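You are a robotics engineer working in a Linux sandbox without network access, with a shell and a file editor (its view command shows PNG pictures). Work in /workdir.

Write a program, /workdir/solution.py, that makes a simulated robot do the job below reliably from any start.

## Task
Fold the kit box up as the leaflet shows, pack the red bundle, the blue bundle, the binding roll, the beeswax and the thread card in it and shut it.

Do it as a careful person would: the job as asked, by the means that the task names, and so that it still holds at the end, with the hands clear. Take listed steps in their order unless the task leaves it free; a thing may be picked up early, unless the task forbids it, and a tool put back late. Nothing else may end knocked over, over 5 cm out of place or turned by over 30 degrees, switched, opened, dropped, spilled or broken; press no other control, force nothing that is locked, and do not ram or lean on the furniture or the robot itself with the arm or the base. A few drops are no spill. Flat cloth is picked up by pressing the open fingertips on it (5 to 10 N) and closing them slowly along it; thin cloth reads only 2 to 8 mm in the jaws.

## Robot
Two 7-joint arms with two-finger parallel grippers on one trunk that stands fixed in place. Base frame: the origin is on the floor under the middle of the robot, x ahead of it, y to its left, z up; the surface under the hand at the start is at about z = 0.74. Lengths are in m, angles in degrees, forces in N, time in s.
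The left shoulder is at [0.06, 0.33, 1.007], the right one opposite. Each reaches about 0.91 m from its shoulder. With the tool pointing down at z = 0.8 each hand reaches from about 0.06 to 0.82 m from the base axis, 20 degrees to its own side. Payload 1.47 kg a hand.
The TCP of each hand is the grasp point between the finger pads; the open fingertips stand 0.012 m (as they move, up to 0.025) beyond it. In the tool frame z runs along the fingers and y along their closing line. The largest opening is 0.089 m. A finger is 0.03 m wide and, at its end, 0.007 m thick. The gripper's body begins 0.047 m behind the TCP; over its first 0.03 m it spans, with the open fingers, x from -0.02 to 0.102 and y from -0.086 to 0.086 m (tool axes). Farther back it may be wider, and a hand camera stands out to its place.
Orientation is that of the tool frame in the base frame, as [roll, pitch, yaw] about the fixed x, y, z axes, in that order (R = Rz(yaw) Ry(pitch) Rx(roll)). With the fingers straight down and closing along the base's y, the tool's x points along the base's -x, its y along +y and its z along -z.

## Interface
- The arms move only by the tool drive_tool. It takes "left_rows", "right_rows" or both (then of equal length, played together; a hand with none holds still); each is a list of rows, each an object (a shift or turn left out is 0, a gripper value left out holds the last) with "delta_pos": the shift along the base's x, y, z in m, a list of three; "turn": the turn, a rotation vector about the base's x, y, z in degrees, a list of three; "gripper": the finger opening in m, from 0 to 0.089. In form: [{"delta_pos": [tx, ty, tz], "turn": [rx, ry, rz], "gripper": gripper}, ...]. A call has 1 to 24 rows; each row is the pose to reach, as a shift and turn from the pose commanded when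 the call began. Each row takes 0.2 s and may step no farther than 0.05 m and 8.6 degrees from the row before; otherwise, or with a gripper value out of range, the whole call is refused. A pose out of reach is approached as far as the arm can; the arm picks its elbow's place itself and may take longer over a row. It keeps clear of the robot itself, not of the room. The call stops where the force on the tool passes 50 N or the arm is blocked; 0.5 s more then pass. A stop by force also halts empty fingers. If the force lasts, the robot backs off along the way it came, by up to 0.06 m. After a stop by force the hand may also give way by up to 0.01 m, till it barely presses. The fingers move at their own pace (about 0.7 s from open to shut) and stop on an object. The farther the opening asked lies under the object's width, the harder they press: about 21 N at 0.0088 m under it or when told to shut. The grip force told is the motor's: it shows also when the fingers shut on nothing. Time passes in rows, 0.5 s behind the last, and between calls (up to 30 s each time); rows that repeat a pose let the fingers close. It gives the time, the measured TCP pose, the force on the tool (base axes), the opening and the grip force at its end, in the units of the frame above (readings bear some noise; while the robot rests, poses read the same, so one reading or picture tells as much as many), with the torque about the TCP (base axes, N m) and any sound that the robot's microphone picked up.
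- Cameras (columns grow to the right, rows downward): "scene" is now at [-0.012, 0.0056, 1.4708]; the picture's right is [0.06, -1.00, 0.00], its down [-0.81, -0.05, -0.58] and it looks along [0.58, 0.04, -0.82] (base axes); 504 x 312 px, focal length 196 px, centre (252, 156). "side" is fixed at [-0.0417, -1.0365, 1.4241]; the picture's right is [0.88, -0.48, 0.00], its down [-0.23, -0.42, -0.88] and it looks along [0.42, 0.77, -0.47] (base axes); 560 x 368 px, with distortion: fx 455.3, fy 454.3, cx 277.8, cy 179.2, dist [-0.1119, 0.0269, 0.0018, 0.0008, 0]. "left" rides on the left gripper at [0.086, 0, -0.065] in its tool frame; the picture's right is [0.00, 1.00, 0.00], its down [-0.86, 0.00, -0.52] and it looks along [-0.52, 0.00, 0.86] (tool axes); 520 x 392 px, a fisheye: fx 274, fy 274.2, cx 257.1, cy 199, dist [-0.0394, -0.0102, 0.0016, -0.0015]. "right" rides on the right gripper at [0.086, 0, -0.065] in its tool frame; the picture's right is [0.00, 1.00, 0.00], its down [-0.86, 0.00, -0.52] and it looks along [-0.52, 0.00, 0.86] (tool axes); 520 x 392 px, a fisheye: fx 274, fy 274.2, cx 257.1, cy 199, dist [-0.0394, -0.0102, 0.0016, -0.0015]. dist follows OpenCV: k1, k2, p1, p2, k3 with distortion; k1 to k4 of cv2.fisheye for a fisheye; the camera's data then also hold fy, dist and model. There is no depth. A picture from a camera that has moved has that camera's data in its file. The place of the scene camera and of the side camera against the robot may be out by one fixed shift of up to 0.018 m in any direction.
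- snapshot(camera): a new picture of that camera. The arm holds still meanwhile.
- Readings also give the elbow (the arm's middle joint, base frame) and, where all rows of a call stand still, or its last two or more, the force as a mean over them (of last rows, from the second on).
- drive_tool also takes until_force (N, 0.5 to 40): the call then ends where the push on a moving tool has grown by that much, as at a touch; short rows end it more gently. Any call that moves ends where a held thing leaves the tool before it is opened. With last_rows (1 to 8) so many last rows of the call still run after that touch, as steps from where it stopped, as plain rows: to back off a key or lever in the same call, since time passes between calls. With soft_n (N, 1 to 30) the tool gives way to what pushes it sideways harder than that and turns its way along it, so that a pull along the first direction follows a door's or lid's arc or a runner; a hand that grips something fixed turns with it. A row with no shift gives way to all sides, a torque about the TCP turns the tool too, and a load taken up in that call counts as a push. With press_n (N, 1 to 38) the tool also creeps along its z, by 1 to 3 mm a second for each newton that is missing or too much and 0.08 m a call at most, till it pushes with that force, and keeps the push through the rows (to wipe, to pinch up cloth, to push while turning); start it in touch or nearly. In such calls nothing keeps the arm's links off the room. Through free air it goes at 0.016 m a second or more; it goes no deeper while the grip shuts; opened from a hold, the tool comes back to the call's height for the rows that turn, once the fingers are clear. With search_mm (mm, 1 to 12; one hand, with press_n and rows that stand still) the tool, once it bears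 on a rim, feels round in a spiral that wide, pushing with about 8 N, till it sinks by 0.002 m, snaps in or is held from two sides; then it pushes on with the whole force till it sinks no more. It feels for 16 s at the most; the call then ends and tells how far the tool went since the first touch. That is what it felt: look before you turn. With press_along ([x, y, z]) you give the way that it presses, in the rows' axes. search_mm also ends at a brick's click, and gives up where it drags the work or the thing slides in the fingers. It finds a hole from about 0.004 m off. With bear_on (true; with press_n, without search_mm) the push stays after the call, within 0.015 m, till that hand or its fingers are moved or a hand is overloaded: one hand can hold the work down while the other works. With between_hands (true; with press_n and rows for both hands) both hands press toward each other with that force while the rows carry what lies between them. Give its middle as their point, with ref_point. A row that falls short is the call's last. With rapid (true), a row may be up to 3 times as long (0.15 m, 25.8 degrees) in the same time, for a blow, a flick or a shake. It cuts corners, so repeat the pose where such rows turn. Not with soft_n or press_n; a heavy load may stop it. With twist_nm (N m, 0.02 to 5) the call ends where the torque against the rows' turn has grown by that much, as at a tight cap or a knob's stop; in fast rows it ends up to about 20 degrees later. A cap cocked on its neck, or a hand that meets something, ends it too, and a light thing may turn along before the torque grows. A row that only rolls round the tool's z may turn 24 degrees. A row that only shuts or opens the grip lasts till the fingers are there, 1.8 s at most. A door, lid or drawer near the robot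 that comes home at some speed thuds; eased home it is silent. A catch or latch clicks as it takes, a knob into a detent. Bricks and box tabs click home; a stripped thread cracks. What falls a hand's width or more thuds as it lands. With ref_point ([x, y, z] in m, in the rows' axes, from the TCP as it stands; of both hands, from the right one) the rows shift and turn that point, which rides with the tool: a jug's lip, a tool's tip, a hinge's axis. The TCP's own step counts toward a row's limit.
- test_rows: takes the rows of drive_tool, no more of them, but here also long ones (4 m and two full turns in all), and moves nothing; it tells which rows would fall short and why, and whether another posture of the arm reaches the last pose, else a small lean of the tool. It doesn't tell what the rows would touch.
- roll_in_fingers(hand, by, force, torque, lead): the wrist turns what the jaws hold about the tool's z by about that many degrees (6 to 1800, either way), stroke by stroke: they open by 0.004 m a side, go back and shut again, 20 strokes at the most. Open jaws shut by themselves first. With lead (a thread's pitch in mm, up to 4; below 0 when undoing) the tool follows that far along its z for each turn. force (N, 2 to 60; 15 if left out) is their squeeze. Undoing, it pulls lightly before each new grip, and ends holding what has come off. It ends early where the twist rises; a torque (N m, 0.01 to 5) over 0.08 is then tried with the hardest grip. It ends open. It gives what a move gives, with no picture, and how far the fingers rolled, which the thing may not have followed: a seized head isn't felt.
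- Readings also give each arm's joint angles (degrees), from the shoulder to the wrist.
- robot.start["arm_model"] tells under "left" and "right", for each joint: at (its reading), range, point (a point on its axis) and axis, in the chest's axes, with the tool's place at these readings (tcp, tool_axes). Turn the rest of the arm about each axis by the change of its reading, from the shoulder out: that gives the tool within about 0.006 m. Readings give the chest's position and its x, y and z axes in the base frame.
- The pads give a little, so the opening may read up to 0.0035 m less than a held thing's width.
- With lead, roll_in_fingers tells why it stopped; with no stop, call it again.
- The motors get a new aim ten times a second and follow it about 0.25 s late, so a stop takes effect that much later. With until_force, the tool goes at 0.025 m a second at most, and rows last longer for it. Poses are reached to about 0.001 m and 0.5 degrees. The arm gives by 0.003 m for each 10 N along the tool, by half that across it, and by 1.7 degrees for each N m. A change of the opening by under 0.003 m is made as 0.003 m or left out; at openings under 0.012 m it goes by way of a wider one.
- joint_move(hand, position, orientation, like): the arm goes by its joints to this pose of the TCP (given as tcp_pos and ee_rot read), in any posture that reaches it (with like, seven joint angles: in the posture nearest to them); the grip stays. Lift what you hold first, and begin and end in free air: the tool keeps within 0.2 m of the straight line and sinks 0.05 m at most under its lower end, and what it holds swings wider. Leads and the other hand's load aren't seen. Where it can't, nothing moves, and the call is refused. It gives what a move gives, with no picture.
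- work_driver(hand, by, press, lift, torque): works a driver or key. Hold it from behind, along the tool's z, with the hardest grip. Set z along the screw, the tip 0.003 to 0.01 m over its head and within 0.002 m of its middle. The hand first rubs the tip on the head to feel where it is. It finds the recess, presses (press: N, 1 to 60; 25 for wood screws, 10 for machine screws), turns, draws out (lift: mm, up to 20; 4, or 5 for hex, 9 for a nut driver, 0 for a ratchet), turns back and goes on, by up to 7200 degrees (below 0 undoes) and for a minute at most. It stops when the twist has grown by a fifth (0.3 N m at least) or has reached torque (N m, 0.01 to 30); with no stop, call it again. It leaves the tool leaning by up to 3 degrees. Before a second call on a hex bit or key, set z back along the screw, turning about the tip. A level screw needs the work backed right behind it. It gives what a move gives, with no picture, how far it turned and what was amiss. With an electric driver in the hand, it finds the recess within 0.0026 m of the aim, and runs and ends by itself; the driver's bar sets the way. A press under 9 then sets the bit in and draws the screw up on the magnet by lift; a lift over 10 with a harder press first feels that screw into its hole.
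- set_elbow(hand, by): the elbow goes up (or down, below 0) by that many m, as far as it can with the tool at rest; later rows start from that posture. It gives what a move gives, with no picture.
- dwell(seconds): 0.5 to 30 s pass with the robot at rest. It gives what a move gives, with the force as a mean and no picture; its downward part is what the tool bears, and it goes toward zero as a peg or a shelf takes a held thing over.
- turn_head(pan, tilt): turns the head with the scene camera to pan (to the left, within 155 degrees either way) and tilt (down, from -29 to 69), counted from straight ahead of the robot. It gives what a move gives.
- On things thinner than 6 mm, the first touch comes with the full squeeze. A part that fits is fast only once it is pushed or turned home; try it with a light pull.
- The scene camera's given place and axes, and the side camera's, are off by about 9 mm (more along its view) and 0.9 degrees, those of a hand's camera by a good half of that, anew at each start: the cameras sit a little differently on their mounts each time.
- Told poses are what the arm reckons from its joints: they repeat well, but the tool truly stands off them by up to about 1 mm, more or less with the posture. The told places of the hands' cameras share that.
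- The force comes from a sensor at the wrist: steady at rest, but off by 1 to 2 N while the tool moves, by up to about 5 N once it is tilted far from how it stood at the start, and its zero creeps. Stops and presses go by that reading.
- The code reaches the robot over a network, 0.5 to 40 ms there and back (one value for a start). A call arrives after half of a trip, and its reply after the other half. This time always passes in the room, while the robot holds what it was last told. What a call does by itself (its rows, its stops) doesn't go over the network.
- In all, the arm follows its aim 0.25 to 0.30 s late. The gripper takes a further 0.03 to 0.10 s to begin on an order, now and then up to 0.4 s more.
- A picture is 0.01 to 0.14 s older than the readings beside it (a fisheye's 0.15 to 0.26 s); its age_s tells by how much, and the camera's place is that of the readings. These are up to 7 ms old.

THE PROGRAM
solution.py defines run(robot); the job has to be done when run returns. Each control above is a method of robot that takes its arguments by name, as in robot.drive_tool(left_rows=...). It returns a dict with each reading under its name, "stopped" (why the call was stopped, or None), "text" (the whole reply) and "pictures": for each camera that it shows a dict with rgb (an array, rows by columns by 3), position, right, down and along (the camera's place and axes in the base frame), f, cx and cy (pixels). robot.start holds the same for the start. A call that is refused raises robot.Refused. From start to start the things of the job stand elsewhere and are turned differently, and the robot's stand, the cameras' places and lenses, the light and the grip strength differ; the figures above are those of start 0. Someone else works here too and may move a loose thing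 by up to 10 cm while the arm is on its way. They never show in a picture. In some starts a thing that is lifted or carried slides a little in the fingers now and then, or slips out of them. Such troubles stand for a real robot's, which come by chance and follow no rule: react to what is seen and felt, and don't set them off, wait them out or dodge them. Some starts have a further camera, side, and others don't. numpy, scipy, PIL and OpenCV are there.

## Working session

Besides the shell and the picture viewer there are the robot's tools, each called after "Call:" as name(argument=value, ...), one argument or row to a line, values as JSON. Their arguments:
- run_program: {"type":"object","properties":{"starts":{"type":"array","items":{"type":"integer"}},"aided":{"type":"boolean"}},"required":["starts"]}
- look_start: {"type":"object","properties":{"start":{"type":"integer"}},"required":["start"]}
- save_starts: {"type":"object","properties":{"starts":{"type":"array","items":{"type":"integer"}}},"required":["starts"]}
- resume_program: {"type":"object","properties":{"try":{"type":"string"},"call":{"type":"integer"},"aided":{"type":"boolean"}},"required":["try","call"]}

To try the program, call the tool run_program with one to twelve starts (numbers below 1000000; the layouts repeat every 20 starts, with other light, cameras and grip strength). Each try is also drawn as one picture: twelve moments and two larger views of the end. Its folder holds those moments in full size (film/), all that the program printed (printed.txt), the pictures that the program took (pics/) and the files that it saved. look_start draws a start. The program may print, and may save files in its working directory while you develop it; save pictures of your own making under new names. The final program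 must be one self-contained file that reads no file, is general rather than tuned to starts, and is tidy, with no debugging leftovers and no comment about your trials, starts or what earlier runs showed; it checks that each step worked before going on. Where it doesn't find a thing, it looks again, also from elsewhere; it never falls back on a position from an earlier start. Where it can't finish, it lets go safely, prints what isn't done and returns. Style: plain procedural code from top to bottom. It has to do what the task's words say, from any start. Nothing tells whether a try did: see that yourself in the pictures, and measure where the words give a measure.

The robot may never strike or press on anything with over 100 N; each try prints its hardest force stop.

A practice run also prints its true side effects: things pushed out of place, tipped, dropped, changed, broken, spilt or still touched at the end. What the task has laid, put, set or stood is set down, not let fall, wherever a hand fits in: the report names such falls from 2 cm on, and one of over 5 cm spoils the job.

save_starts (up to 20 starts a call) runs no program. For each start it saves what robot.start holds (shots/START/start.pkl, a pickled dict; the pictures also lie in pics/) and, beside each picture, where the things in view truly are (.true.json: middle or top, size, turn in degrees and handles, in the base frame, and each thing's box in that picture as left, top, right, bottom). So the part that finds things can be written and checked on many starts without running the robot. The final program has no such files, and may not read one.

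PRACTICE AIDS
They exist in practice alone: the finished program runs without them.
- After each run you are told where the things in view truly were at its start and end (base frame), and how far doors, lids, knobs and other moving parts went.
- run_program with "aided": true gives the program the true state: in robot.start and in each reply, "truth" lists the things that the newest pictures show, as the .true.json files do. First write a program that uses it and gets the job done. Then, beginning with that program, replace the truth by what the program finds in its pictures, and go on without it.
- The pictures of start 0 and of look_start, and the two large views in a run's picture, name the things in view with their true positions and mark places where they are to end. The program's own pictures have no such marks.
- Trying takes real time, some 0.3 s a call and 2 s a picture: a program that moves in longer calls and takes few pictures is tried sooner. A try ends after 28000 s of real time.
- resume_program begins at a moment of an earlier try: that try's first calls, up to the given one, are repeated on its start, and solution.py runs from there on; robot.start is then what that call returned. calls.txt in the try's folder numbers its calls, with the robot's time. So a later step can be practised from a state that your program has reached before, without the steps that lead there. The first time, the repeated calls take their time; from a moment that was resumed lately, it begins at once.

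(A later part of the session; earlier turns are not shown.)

```bash
cd /workdir && wc -l dev/src/*.py && cat dev/src/10_motion.py
```

```text
  304 dev/src/10_motion.py
  330 dev/src/20_see.py
  250 dev/src/25_things.py
  136 dev/src/28_stock.py
  282 dev/src/30_fold.py
   33 dev/src/40_pack.py
   68 dev/src/50_run.py
   80 dev/src/80_dev.py
 1483 total
import math
import re
from itertools import product
from types import SimpleNamespace

import cv2
import numpy as np
from scipy.ndimage import map_coordinates
from scipy.optimize import least_squares
from scipy.spatial.distance import cdist
from scipy.spatial.transform import Rotation

HANDS = ("left", "right")
SHOULDER = {"left": np.array([0.06, 0.33]), "right": np.array([0.06, -0.33])}
SHOULDER_HEIGHT = 1.007
OUTWARD = {"left": 1, "right": -1}
WIDE = 0.089            # largest opening of the fingers
FINGER = 0.007          # thickness of a fingertip
UP = np.array([0.0, 0.0, 1.0])

# What is known of the robot, the table and the box; filled in as the job goes on.
rig = SimpleNamespace()
table = SimpleNamespace()
box = SimpleNamespace()


class Setback(Exception):
    """A step did not turn out as it should."""


# ---------------------------------------------------------------- small maths

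def vec(*values):
    return np.array(values, float)


def sin(degrees):
    return np.sin(np.radians(degrees))


def cos(degrees):
    return np.cos(np.radians(degrees))


def wrap(degrees, period=360.0):
    return (degrees + period / 2) % period - period / 2


def heading(direction):
    return math.degrees(math.atan2(direction[1], direction[0]))


def toward(degrees):
    return vec(cos(degrees), sin(degrees))


def turned(rotation_vector):
    return Rotation.from_rotvec(rotation_vector, degrees=True).as_matrix()


def turn_of(matrix):
    return Rotation.from_matrix(matrix).as_rotvec(degrees=True)


# ---------------------------------------------------------------- moving the hands
# A hand's pose is seven numbers: the point midway between the fingertips' ends (x, y, z),
# the heading of its camera side, the lean of the hand's top toward x and y, and the opening.

def finger_reach(opening):
    """How far the fingertips stand beyond the TCP."""
    return math.sqrt(0.055 ** 2 - ((opening - 0.018) / 2) ** 2) - 0.0296


def tool_frame(pose):
    axes = turned([-pose[5], pose[4], 0]) @ turned([0, 0, pose[3]]) @ np.diag([1.0, -1.0, -1.0])
    return pose[:3] - axes[:, 2] * finger_reach(pose[6]), axes


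def unwound(hand, pose):
    """The same pose with its heading counted within the wrist's range."""
    pose = np.array(pose, float)
    outward = heading(pose[:2] - SHOULDER[hand])
    pose[3] = outward + wrap(pose[3] - outward)
    return pose


def spare_reach(hand, pose):
    """How much farther the arm could stretch from this pose."""
    tcp, axes = tool_frame(pose)
    wrist = tcp - 0.247 * axes[:, 2] - np.r_[SHOULDER[hand], SHOULDER_HEIGHT]
    along = wrist @ axes[:, 2]
    return 0.638 - math.hypot(np.linalg.norm(wrist - along * axes[:, 2]) - 0.076, along)


def within_reach(hand, pose):
    """The same pose, leaning toward the shoulder as far as the arm's length asks for."""
    pose = unwound(hand, pose)
    for _ in range(40):
        if spare_reach(hand, pose) >= 0:
            break
        pose[4:6] += toward(heading(SHOULDER[hand] - pose[:2]))
    return pose


def measured(hand):
    """The hand's pose by the latest readings."""
    axes = Rotation.from_euler("xyz", rig.reading[hand + "_ee_rot"], degrees=True).as_matrix()
    tilt = math.degrees(math.acos(min(1.0, -axes[2, 2])))
    lean = tilt * toward(heading(-axes[:, 2]))
    bearing = heading(turned([lean[1], -lean[0], 0]) @ axes[:, 0])
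    opening = rig.goal[hand][6]
    tip = np.array(rig.reading[hand + "_tcp_pos"]) + axes[:, 2] * finger_reach(opening)
    return np.r_[tip, rig.goal[hand][3] + wrap(bearing - rig.goal[hand][3]), lean, opening]


def force(hand):
    """The force on the hand, less what it read when it was last free."""
    reading = rig.reading.get(hand + "_mean force", rig.reading[hand + "_force"])
    return np.array(reading) - rig.tare[hand]


def tare(hand):
    wait(0.5)
    rig.tare[hand] = rig.tare[hand] + force(hand)


def wait(seconds):
    rig.reading = rig.robot.dwell(seconds=seconds)


def play(ways, again=3, **options):
    """Play a list of poses for one hand or both, one a row. Returns why it stopped short, or None."""
    count = max(map(len, ways.values()))
    ways = {hand: way + way[-1:] * (count - len(way)) for hand, way in ways.items()}
    for first in range(0, count, 24):
        rows = {}
        for hand, way in ways.items():
            p0, r0 = tool_frame(rig.goal[hand])
            rows[hand + "_rows"] = batch = []
            for pose in way[first:first + 24]:
                p1, r1 = tool_frame(pose)
                batch.append({"delta_pos": (p1 - p0).tolist(), "turn": turn_of(r1 @ r0.T).tolist()})
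                if pose[6] != rig.goal[hand][6]:
                    batch[-1]["gripper"] = float(np.clip(pose[6], 0, WIDE))
                rig.goal[hand] = pose
        rig.reading = rig.robot.drive_tool(**rows, **options)
        dev_joints()
        rig.clicks += rig.reading["text"].count("click")
        why = rig.reading["stopped"] or ("out of reach" if "out of reach" in rig.reading["text"] else None)
        if why or "press_n" in options:
            for hand in ways:
                rig.goal[hand] = measured(hand)
        if why:
            dev_why(why)
            # Card that comes away from fingers that only bore on it, or an elbow that can be moved, is no reason to give up.
            parted = re.search(r"row (\d+).*left the tool", why)
            if parted and rig.holding and rig.holding[0] in ways:
                dev_log("slip", rig.holding[0])
                raise Setback(f"the {rig.holding[1]} slipped out of the fingers")
            cramped = re.search(r"row (\d+): joint \d at its end", rig.reading["text"])
            if not again or not (parted or cramped and any([tend_elbow(hand) for hand in ways])):
                return why.split(";")[0]
            rest = first + int((parted or cramped)[1]) - 1
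            return play({hand: stepped(rig.goal[hand], way[rest:]) for hand, way in ways.items()}, again - 1, **options)
    return None


def stepped(last, poses, step=0.04, spin=8.0):
    """The poses, with as many put in between as the rows' limits ask for."""
    way = []
    for pose in poses:
        swing = abs(pose[3] - last[3]) + np.linalg.norm(pose[4:6] - last[4:6])
        span = max(np.linalg.norm(tool_frame(pose)[0] - tool_frame(last)[0]), np.linalg.norm(pose[:3] - last[:3]))
        count = max(1, math.ceil(max(span / step, swing / spin) - 1e-6))
        way += [last + (pose - last) * k / count for k in range(1, count)] + [pose]
        last = pose
    return way


def follow(hand, poses, step=0.04, **options):
    """Take the hand through the poses. Returns why it stopped short, or None."""
    return play({hand: stepped(rig.goal[hand], poses, step)}, **options)


def move_both(*stations):
    """Take both hands at once through these stations, each a pose for each hand."""
    ways = {hand: [] for hand in HANDS}
    for station in stations:
        for hand, way in ways.items():
            way += stepped((way or [rig.goal[hand]])[-1], [within_reach(hand, station[hand])])
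        count = max(map(len, ways.values()))
        for way in ways.values():
            way += way[-1:] * (count - len(way))
    why = play(ways)
    if why:
        raise Setback(f"the hands stopped short ({why})")


def shift(hand, by, **options):
    return follow(hand, [moved(rig.goal[hand], by)], **options)


def move(hand, poses, **options):
    """Like follow, for motions that must not stop short."""
    why = follow(hand, [within_reach(hand, pose) for pose in poses], **options)
    if why:
        raise Setback(f"the {hand} hand stopped short ({why})")


def at_height(pose, height):
    return np.r_[pose[:2], table.top + height, pose[3:]]


def tend_elbow(hand):
    """Move the elbow outward if it has swung toward the other arm or the shoulder is near its end. Returns whether it did."""
    way = rig.goal[hand][:2] - SHOULDER[hand]
    elbow = np.array(rig.reading[hand + "_elbow"][:2]) - SHOULDER[hand]
    inward = OUTWARD[hand] * (way[1] * elbow[0] - way[0] * elbow[1]) / np.linalg.norm(way)
    if inward < 0.03 and abs(rig.reading[hand + "_joint angles"][0]) < 160:
        return False
    rig.reading = rig.robot.set_elbow(hand=hand, by=0.15 if inward > 0.03 else -0.04)
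    dev_elbow(hand, inward)
    rig.goal[hand] = measured(hand)
    return True


def other(hand):
    return HANDS[hand == "left"]


def raised(pose, height):
    return at_height(pose, max(height, pose[2] - table.top))


def moved(pose, by):
    return pose + np.r_[by, np.zeros(7 - len(by))]


def opened(pose, opening):
    return np.r_[pose[:6], opening]


def lift(hand, height):
    """Raise the hand straight up into free air, where its measured pose is the commanded one again."""
    for _ in range(4):
        if rig.goal[hand][2] > table.top + height - 0.004:
            return
        follow(hand, [within_reach(hand, raised(rig.goal[hand], height))] * 2)
        rig.goal[hand] = measured(hand)
    raise Setback(f"the {hand} hand cannot rise")


def bring_both(poses):
    """Take both hands to these poses, keeping them high and well apart on the way."""
    for hand in HANDS:
        lift(hand, box.headroom)
    move_both(*({hand: moved(raised(station[hand], box.headroom), (0, 0.12 * OUTWARD[hand])) for hand in HANDS}
                for station in (rig.goal, poses)))
    for hand in HANDS:
        tend_elbow(hand)
    move_both({hand: raised(poses[hand], box.headroom) for hand in HANDS}, poses)


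def touch_down(hand, depth, push=3.0):
    """Lower the hand until it touches something. Returns whether it did."""
    tare(hand)
    start = rig.goal[hand]
    touched = shift(hand, -depth * UP, until_force=push)
    rig.goal[hand] = np.r_[start[:2], rig.goal[hand][2], start[3:]]
    return bool(touched)


def bear_down(hand, push):
    """Press straight down with this force and keep pressing."""
    ease = np.zeros(3)
    for _ in range(3):
        follow(hand, [moved(rig.goal[hand], ease)] * 5, press_n=push, press_along=[0, 0, -1], bear_on=True)
        ease = force(hand) * vec(0.0003, 0.0003, 0)
        if np.linalg.norm(ease) < 0.0008 and force(hand)[2] > 0.8 * push:
            return


# ---------------------------------------------------------------- the box's own frame
# u runs away from the robot along the front crease, v toward the front wall, and heights count
# from the table. With the lid on the left the frame is a mirror image and the hands change roles.

def box_axes():
    return np.c_[toward(box.turn), box.mirror * toward(box.turn + 90)]


def at(place, bearing, lean=(0, 0), opening=0.0):
    """A hand's pose, given in the box's frame."""
    axes = box_axes()
    return np.r_[box.middle + axes @ place[:2], table.top + place[2],
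                 box.turn + box.mirror * bearing, axes @ lean, opening]


def own_side(hand):
    """+1 for the hand on the front wall's side of the box, -1 for the other."""
    return 1 if hand == box.front_hand else -1


def in_base(direction):
    return np.r_[box_axes() @ direction[:2], direction[2] if len(direction) > 2 else 0.0]
```

```bash
cd /workdir && cat dev/src/30_fold.py
```

```text
# ---------------------------------------------------------------- folding
SPRING_BACK = 0.59      # a crease comes to rest at about this share of the angle that it was folded to


def hold(holder, place, lean, push, pusher_pose):
    """Bring both hands over their work and pin the card to the table with the holder's fingertips."""
    def pinning(height):
        return at(np.r_[place, height], -90 * own_side(holder), lean)
    bring_both({holder: pinning(0.12), other(holder): at_height(pusher_pose, 0.12)})
    locate()
    move(holder, [pinning(0.12), pinning(0.06), pinning(0.012)], step=0.02)
    tare(holder)
    bear_down(holder, push)


def edge_pose(edge, out, bearing, lean, opening=0.0):
    """The pose that has the leading edge of the fingertips at `edge`, the hand leaning along `out`."""
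    half = FINGER + opening / 2
    return at(edge + half * np.r_[cos(lean) * out, -sin(lean)], bearing, lean * out, opening)


def on_panel(hinge, out, radius, angle, proud=0.0):
    """A point of a panel that lay along `out` and is folded by `angle`, `proud` of its middle plane on the outer side."""
    return np.r_[hinge + out * (radius * cos(angle) + proud * sin(angle)),
                 BOARD / 2 + radius * sin(angle) - proud * cos(angle)]


def pry_up(hand, name, hinge, length, bearing, push=17.0):
    """Raise a flat panel by pressing on its cut edge and carrying that edge along its arc."""
    out = PANELS[name].out[:2]
    inward = -in_base(out)
    press = dict(press_n=push, press_along=inward.tolist())
    beside = edge_pose(np.r_[hinge + out * (length + 0.008), 0.012], out, bearing, -0.5)
    move(hand, [raised(beside, rig.goal[hand][2] - table.top), beside])
    if not touch_down(hand, 0.02):
        raise Setback("there is no table beside the card")
    shift(hand, 0.002 * inward - 0.005 * UP)
    for _ in range(3):
        play({hand: [rig.goal[hand]] * 3}, **press)
        beyond = (rig.goal[hand][:3] - beside[:3]) @ inward - 0.008
        dev_log("preload", hand)
        if beyond > 0.014 or -force(hand) @ inward > 0.88 * push:
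            break
    if beyond > 0.014 or -force(hand) @ inward < 0.7 * push:
        raise Setback(f"the finger missed the edge of the {name}")
    box.middle = box.middle + inward[:2] * (beyond - 0.0015)
    unload = force(hand)[2] * 0.0003 * UP
    play({hand: [moved(rig.goal[hand], unload + length * (inward * (1 - cos(a)) + UP * sin(a))) for a in (0, 4, 8, 12, 16, 20, 24)]}, **press)
    dev_log("lifted", hand)
    if -force(hand) @ inward < 0.4 * push:
        raise Setback(f"the finger slipped off the {name}")
    start = math.degrees(math.asin(np.clip((rig.goal[hand][2] - table.top) / length, 0, 1)))
    way = [moved(rig.goal[hand], length * (inward * (cos(start) - cos(a)) + UP * (sin(a) - sin(start)))) for a in np.linspace(start, 60, 8)[1:]]
    move(hand, way + way[-1:] * 2)
    dev_log("pried", hand)
    move(hand, [moved(way[k], -inward * gap) for k, gap in ((5, 0.005), (3, 0.012), (2, 0.022), (2, 0.022))])
    rig.goal[hand] = measured(hand)
    box.folds[name] = 31.0


def overfold(hand, hinge, out, length, bearing, angle):
    """Push a raised panel over to `angle` and hold it there, so that it springs back to upright."""
    def pose(a):
        edge = on_panel(hinge, out, length - np.interp(a, (30, 70), (0, 0.007)), a, BOARD / 2) - UP * np.interp(a, (30, 70), (0.013, 0))
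        return raised(edge_pose(edge, out, bearing, np.interp(a, (30, 110), (2, 20))), 0.005)
    outside = moved(pose(20), in_base(out) * 0.016)
    move(hand, [at_height(outside, rig.goal[hand][2] - table.top), outside])
    tare(hand)
    move(hand, [pose(a) for a in np.linspace(20, angle, 23)])
    wait(8)
    dev_log("overfolded", hand); dev_angles(hand)
    move(hand, [pose(a) for a in np.linspace(angle, 95, 5)] + [moved(pose(95), in_base(out) * 0.015 + 0.02 * UP)])


def fold_up(name, pusher, hinge, length, bearing, holding, angle, least, ears=()):
    """Crease a panel to `angle`, or farther until it rests at `least`; the other hand holds the card as `holding` says."""
    out = PANELS[name].out[:2]
    for _ in range(4):
        if box.folds[name] >= least:
            return
        hold(other(pusher), *holding, 32, edge_pose(np.r_[hinge + out * length, 0], out, bearing, 0))
        box.guesses = [{name: rest} | dict.fromkeys(ears, bend * (rest > 70)) for rest in range(0, 106, 6) for bend in (-8, -22)[:1 + bool(ears)]]
        if box.folds[name] < 15:
            pry_up(pusher, name, hinge, length, bearing)
        overfold(pusher, hinge, out, length, bearing, angle)
        inspect()
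        if box.folds[name] > least - 20:
            angle = min(angle + (least + 3 - box.folds[name]) / SPRING_BACK, 166)
    raise Setback(f"the {name} does not stay up")


def fold_side(side):
    pusher = box.front_hand if side > 0 else box.lid_hand
    own = own_side(pusher)
    fold_up(SIDES[side] + " side", pusher, vec(side * 0.0915, -own * 0.004), 0.0485, -90 * own,
            (vec(-side * 0.028, -own * 0.012), vec(-14 * side, -16 * own)), 153, 83, [SIDES[side] + " front ear", SIDES[side] + " back ear"])


def fold_wing(side):
    fold_up(SIDES[side] + " wing", box.lid_hand, vec(side * 0.087, -0.24), 0.0385, 90,
            (vec(-side * 0.028, -0.228), vec(-14 * side, 16)), 158, 86)


def fold_flap():
    fold_up("flap", box.lid_hand, vec(0, -0.3276), 0.0385, 0, (vec(0, -0.19), vec(0, 20)), 112, 50)


def fold_ears(end, angle=155):
    """Sweep the two ears at one end in round their hinges on the side walls."""
    hand, bearing = (box.front_hand if end > 0 else box.lid_hand), -90 * end

    def pose(a, gap=0.0):
        along, inward = vec(-side * sin(a), end * cos(a)), vec(-side * cos(a), -end * sin(a))
        half = 0.015 * abs(inward @ toward(bearing)) + FINGER * abs(inward @ toward(bearing + 90))
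        return at(np.r_[vec(side * 0.093, end * 0.0932) + 0.038 * along - inward * (half + BOARD / 2 + gap), 0.012], bearing, -10 * inward)
    ears = {side: f"{word} {'front' if end > 0 else 'back'} ear" for side, word in SIDES.items()}
    for _ in range(3):
        unfolded = {side: name for side, name in ears.items() if box.folds[name] < 75}
        if not unfolded:
            return
        hold(other(hand), vec(0, -0.05 * end), vec(0, -20 * end), 15, at(vec(0, 0.2 * end, 0), bearing))
        box.guesses = [dict(zip(unfolded.values(), rests)) for rests in product((90, -8, -22), repeat=len(unfolded))]
        for side in unfolded:
            travel(hand, pose(-30, 0.008), 0.07)
            tare(hand)
            move(hand, [pose(a) for a in np.linspace(-22, angle, 20)])
            wait(5)
            dev_log("ear", hand); dev_angles(hand)
            move(hand, [pose(angle - 20), at_height(pose(angle - 50), 0.03), at_height(pose(angle - 70), 0.07)])
        inspect()
    raise Setback("the ears do not stay in")


def roll_front():
    """Raise the front wall, roll the inner wall over the ears and press its tabs into the floor's slots."""
    hand, holder = box.front_hand, box.lid_hand
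    out, hinge = vec(0, 1), vec(0, 0.0966)
    lean, opening = 25, 0.042

    def pushing(v, z, gap=opening):
        return edge_pose(vec(0.04, v, z), out, 0, lean, gap)

    def raising(a):
        bend, reach, drop = (np.interp(a, (0, 15, 40), values) for values in ((31, 50, 52), (0.0467, 0.043, 0.037), (0.011, 0.007, 0)))
        top = on_panel(hinge, out, 0.0547, a)
        return pushing(top[1] + reach * cos(a + bend), top[2] + reach * sin(a + bend) - drop, np.interp(a, (25, 80), (0, opening)))

    def squeezing(a):
        tilt = lean * (1 - a / 90)
        inner = vec(0.0899 - 0.030 * cos(a) - 0.0015 * sin(a), 0.0515 - 0.030 * sin(a) + 0.0015 * cos(a))
        gap = (0.0985 - inner[0]) / cos(tilt)
        return at(np.r_[0.04, inner + gap / 2 * vec(cos(tilt), -sin(tilt))], 0, (0, tilt), gap)
    if "wall top" in box.hidden:
        return
    hold(holder, vec(0, -0.05), vec(0, -20), 32, at(vec(0, 0.21, 0), 0))
    box.guesses = [dict(zip(FRONT, rests)) for rests in ((0, 0, 0), (0, 0, 31), (25, 5, 35), (52, 5, 45), (52, 28, 71), (90, 90, 90))]
    if box.folds["inner wall"] < 15:
        pry_up(hand, "inner wall", vec(0, 0.148), 0.05, 0)
    lift(hand, 0.12)
    locate(hand)
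    way = [raising(a) for a in (0, 2, 4, 7, 10, 15, *np.linspace(20, 90, 12))]
    outside = moved(way[0], in_base(out) * 0.015)
    move(hand, [at_height(outside, 0.1), outside])
    tare(hand)
    move(hand, way)
    dev_log('up', hand); dev_angles(hand)
    move(hand, [pushing(0.0966 - 0.040 * sin(a) + 0.0015 * cos(a), 0.0495 + 0.040 * cos(a) + 0.0015 * sin(a)) for a in np.linspace(55, 90, 5)])
    move(hand, [squeezing(a) for a in np.linspace(3, 90, 24)])
    shut = opened(squeezing(90), 0.0)
    move(hand, [shut] * 8)
    dev_log('squeezed', hand); dev_angles(hand)
    travel(holder, at(vec(-0.06, 0.093, 0.064), 90, (-28, 0)), 0.075)
    tare(holder)
    for push in (10, 20, 30):
        ease = (force(holder) - in_base(vec(0, 3))) * vec(0.0003, 0.0003, 0)
        play({holder: [moved(rig.goal[holder], ease)] * 8}, press_n=push, press_along=in_base(vec(-0.1, -0.3, -1)).tolist(), bear_on=True)
    dev_log('press', holder); dev_log('', hand); dev_angles(hand)
    for _ in range(7):
        move(hand, [moved(rig.goal[hand], -0.003 * UP)] * 3)
        dev_log('drag', hand)
        if rig.clicks >= 2:
            break
    dev_angles(hand)
    rig.goal[hand] = moved(measured(hand), 0.001 * UP)
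    for gap in (0.0, 0.0135, 0.0, 0.0135, 0.0, 0.03):
        move(hand, [opened(rig.goal[hand], gap)] * 4)
    dev_log('seated', hand); dev_log('', holder); dev_angles(hand)
    move(holder, [moved(measured(holder), in_base(vec(0, 0, 0.02)))])
    lift(holder, 0.12)
    lift(hand, 0.12)
    if rig.clicks < 2:
        raise Setback("the front wall's tabs did not click home")
    box.folds.update(dict.fromkeys(FRONT, 90.0))
    box.hidden.update(FRONT[1:])
    box.guesses = []
    inspect()


def raise_back():
    """Take the lid by its flap and swing it up, so that the back wall's crease is folded."""
    hand, holder = box.lid_hand, box.front_hand
    out, hinge = vec(0, -1), vec(0, -0.0966)

    def gripping(a, opening=0.0):
        lean = min(a * 0.6, 35)
        corner = on_panel(hinge, out, 0.231, a)
        return at(corner + 0.012 * vec(0, sin(lean), cos(lean)), 0, (0, lean), opening)
    bring_both({holder: at(vec(0, 0.03, 0.12), 0, (0, 12)), hand: at(vec(0, -0.333, 0.12), 0, opening=0.05)})
    locate()
    move_both({holder: at(vec(0, 0.03, 0.009), 0, (0, 12)), hand: at(vec(0, -0.333, 0.0135), 0, opening=0.05)})
    tare(holder)
    bear_down(holder, 15)
    tare(hand)
    move(hand, [gripping(0, 0.02)] + [gripping(0)] * 5)
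    dev_log('grip', hand)
    move(hand, [gripping(a) for a in (*np.arange(2, 90, 3), 91)])
    wait(8)
    dev_log('raise', hand); dev_angles('scene')
    move(hand, [gripping(a) for a in np.arange(88, 53, -3)])
    move(hand, [gripping(55, 0.05)] * 4)
    shift(hand, 0.06 * in_base(vec(0, sin(33), cos(33))))
    box.folds.update({"back wall": 32.0, "lid": 12.0})
    box.headroom = 0.23
    box.guesses = [{"back wall": rest} for rest in range(0, 60, 4)]
    inspect()


def shut_lid():
    hand, tucker = box.lid_hand, box.front_hand
    out, hinge = vec(0, -1), vec(0, -0.0966)
    lean, opening = 35, 0.07

    def on_lid(a, radius):
        root = on_panel(hinge, out, 0.048, min(a, 90))
        return on_panel(root[:2], out, radius, a, BOARD / 2) + UP * (root[2] - BOARD / 2)

    def pushing(a):
        slope = max(a, 90 - lean)
        inset = np.interp(a, (125, 160), (0.02, 0.118))
        tilt = lean - max(0, a - 160)
        gap = np.interp(a, (90, 120), (0, opening))
        contact = on_lid(a, 0.183) + inset * vec(0, cos(slope), -sin(slope))
        return edge_pose(contact + FINGER * vec(0, cos(tilt), sin(tilt)) * np.clip((a - 135) / 20, 0, 1), out, 0, tilt, gap)

    def tucking(a, bend, radius=0.02):
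        root = on_lid(a, 0.183) + vec(0, sin(a), cos(a)) * BOARD / 2
        return edge_pose(on_panel(root[:2], out, radius, a + bend, BOARD / 2) + UP * (root[2] - BOARD / 2), -out, 0, 25)

    def behind():
        return moved(pushing(20), in_base(out) * 0.02)
    bring_both({tucker: edge_pose(vec(0, 0.085, 0.16), -out, 0, 30), hand: at_height(behind(), 0.25)})
    locate()
    move_both({tucker: edge_pose(vec(0, 0.085, 0.066), -out, 0, 30), hand: behind()})
    tare(tucker)
    play({tucker: [rig.goal[tucker]] * 10}, press_n=15, press_along=in_base(vec(0, -0.15, -1)).tolist(), bear_on=True)
    tare(hand)
    move(hand, [pushing(a) for a in np.arange(20, 139, 3)])
    dev_log('shut', hand); dev_angles('scene', tucker)
    move(tucker, [moved(rig.goal[tucker], in_base(vec(0, 0.006, 0.015))), edge_pose(vec(0, 0.15, 0.08), -out, 0, 25)])
    move(hand, [pushing(a) for a in np.arange(140, 161, 2)])
    dev_log('shut 160', hand); dev_angles('scene', tucker)
    move(tucker, [moved(tucking(160, 35), in_base(vec(0, 0.01, 0.01)))])
    tare(tucker)
    move(tucker, [tucking(160, b) for b in np.arange(35, 116, 5)])
    dev_log('tuck', tucker); dev_log('   ', hand); dev_angles('scene', tucker)
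    angles = np.arange(161, 171)
    play({tucker: [tucking(a, 115 - (a - 160) * 0.5) for a in angles], hand: [pushing(a) for a in angles]})
    dev_log('down', tucker); dev_log('   ', hand); dev_angles('scene', tucker)
    move(tucker, [moved(rig.goal[tucker], in_base(by)) for by in (vec(0, 0.03, 0.005), vec(0, 0.06, 0.05))])
    move(hand, [pushing(a) for a in np.arange(171, 183)])
    wait(10)
    dev_log('shut', hand); dev_angles('scene', tucker)
    move(hand, [moved(rig.goal[hand], in_base(by)) for by in (vec(0, -0.001, 0.008), vec(0, -0.006, 0.03))])
    box.folds.update({"back wall": 90.0, "lid": 90.0, "flap": 88.0})
    box.headroom = 0.12
    box.hidden.update(PANELS)
    box.guesses = [{"lid": rest} for rest in (90, 84, 78, 70, 60, 45)]
    inspect()
    if box.folds["lid"] < 87:
        raise Setback("the lid does not stay shut")
```

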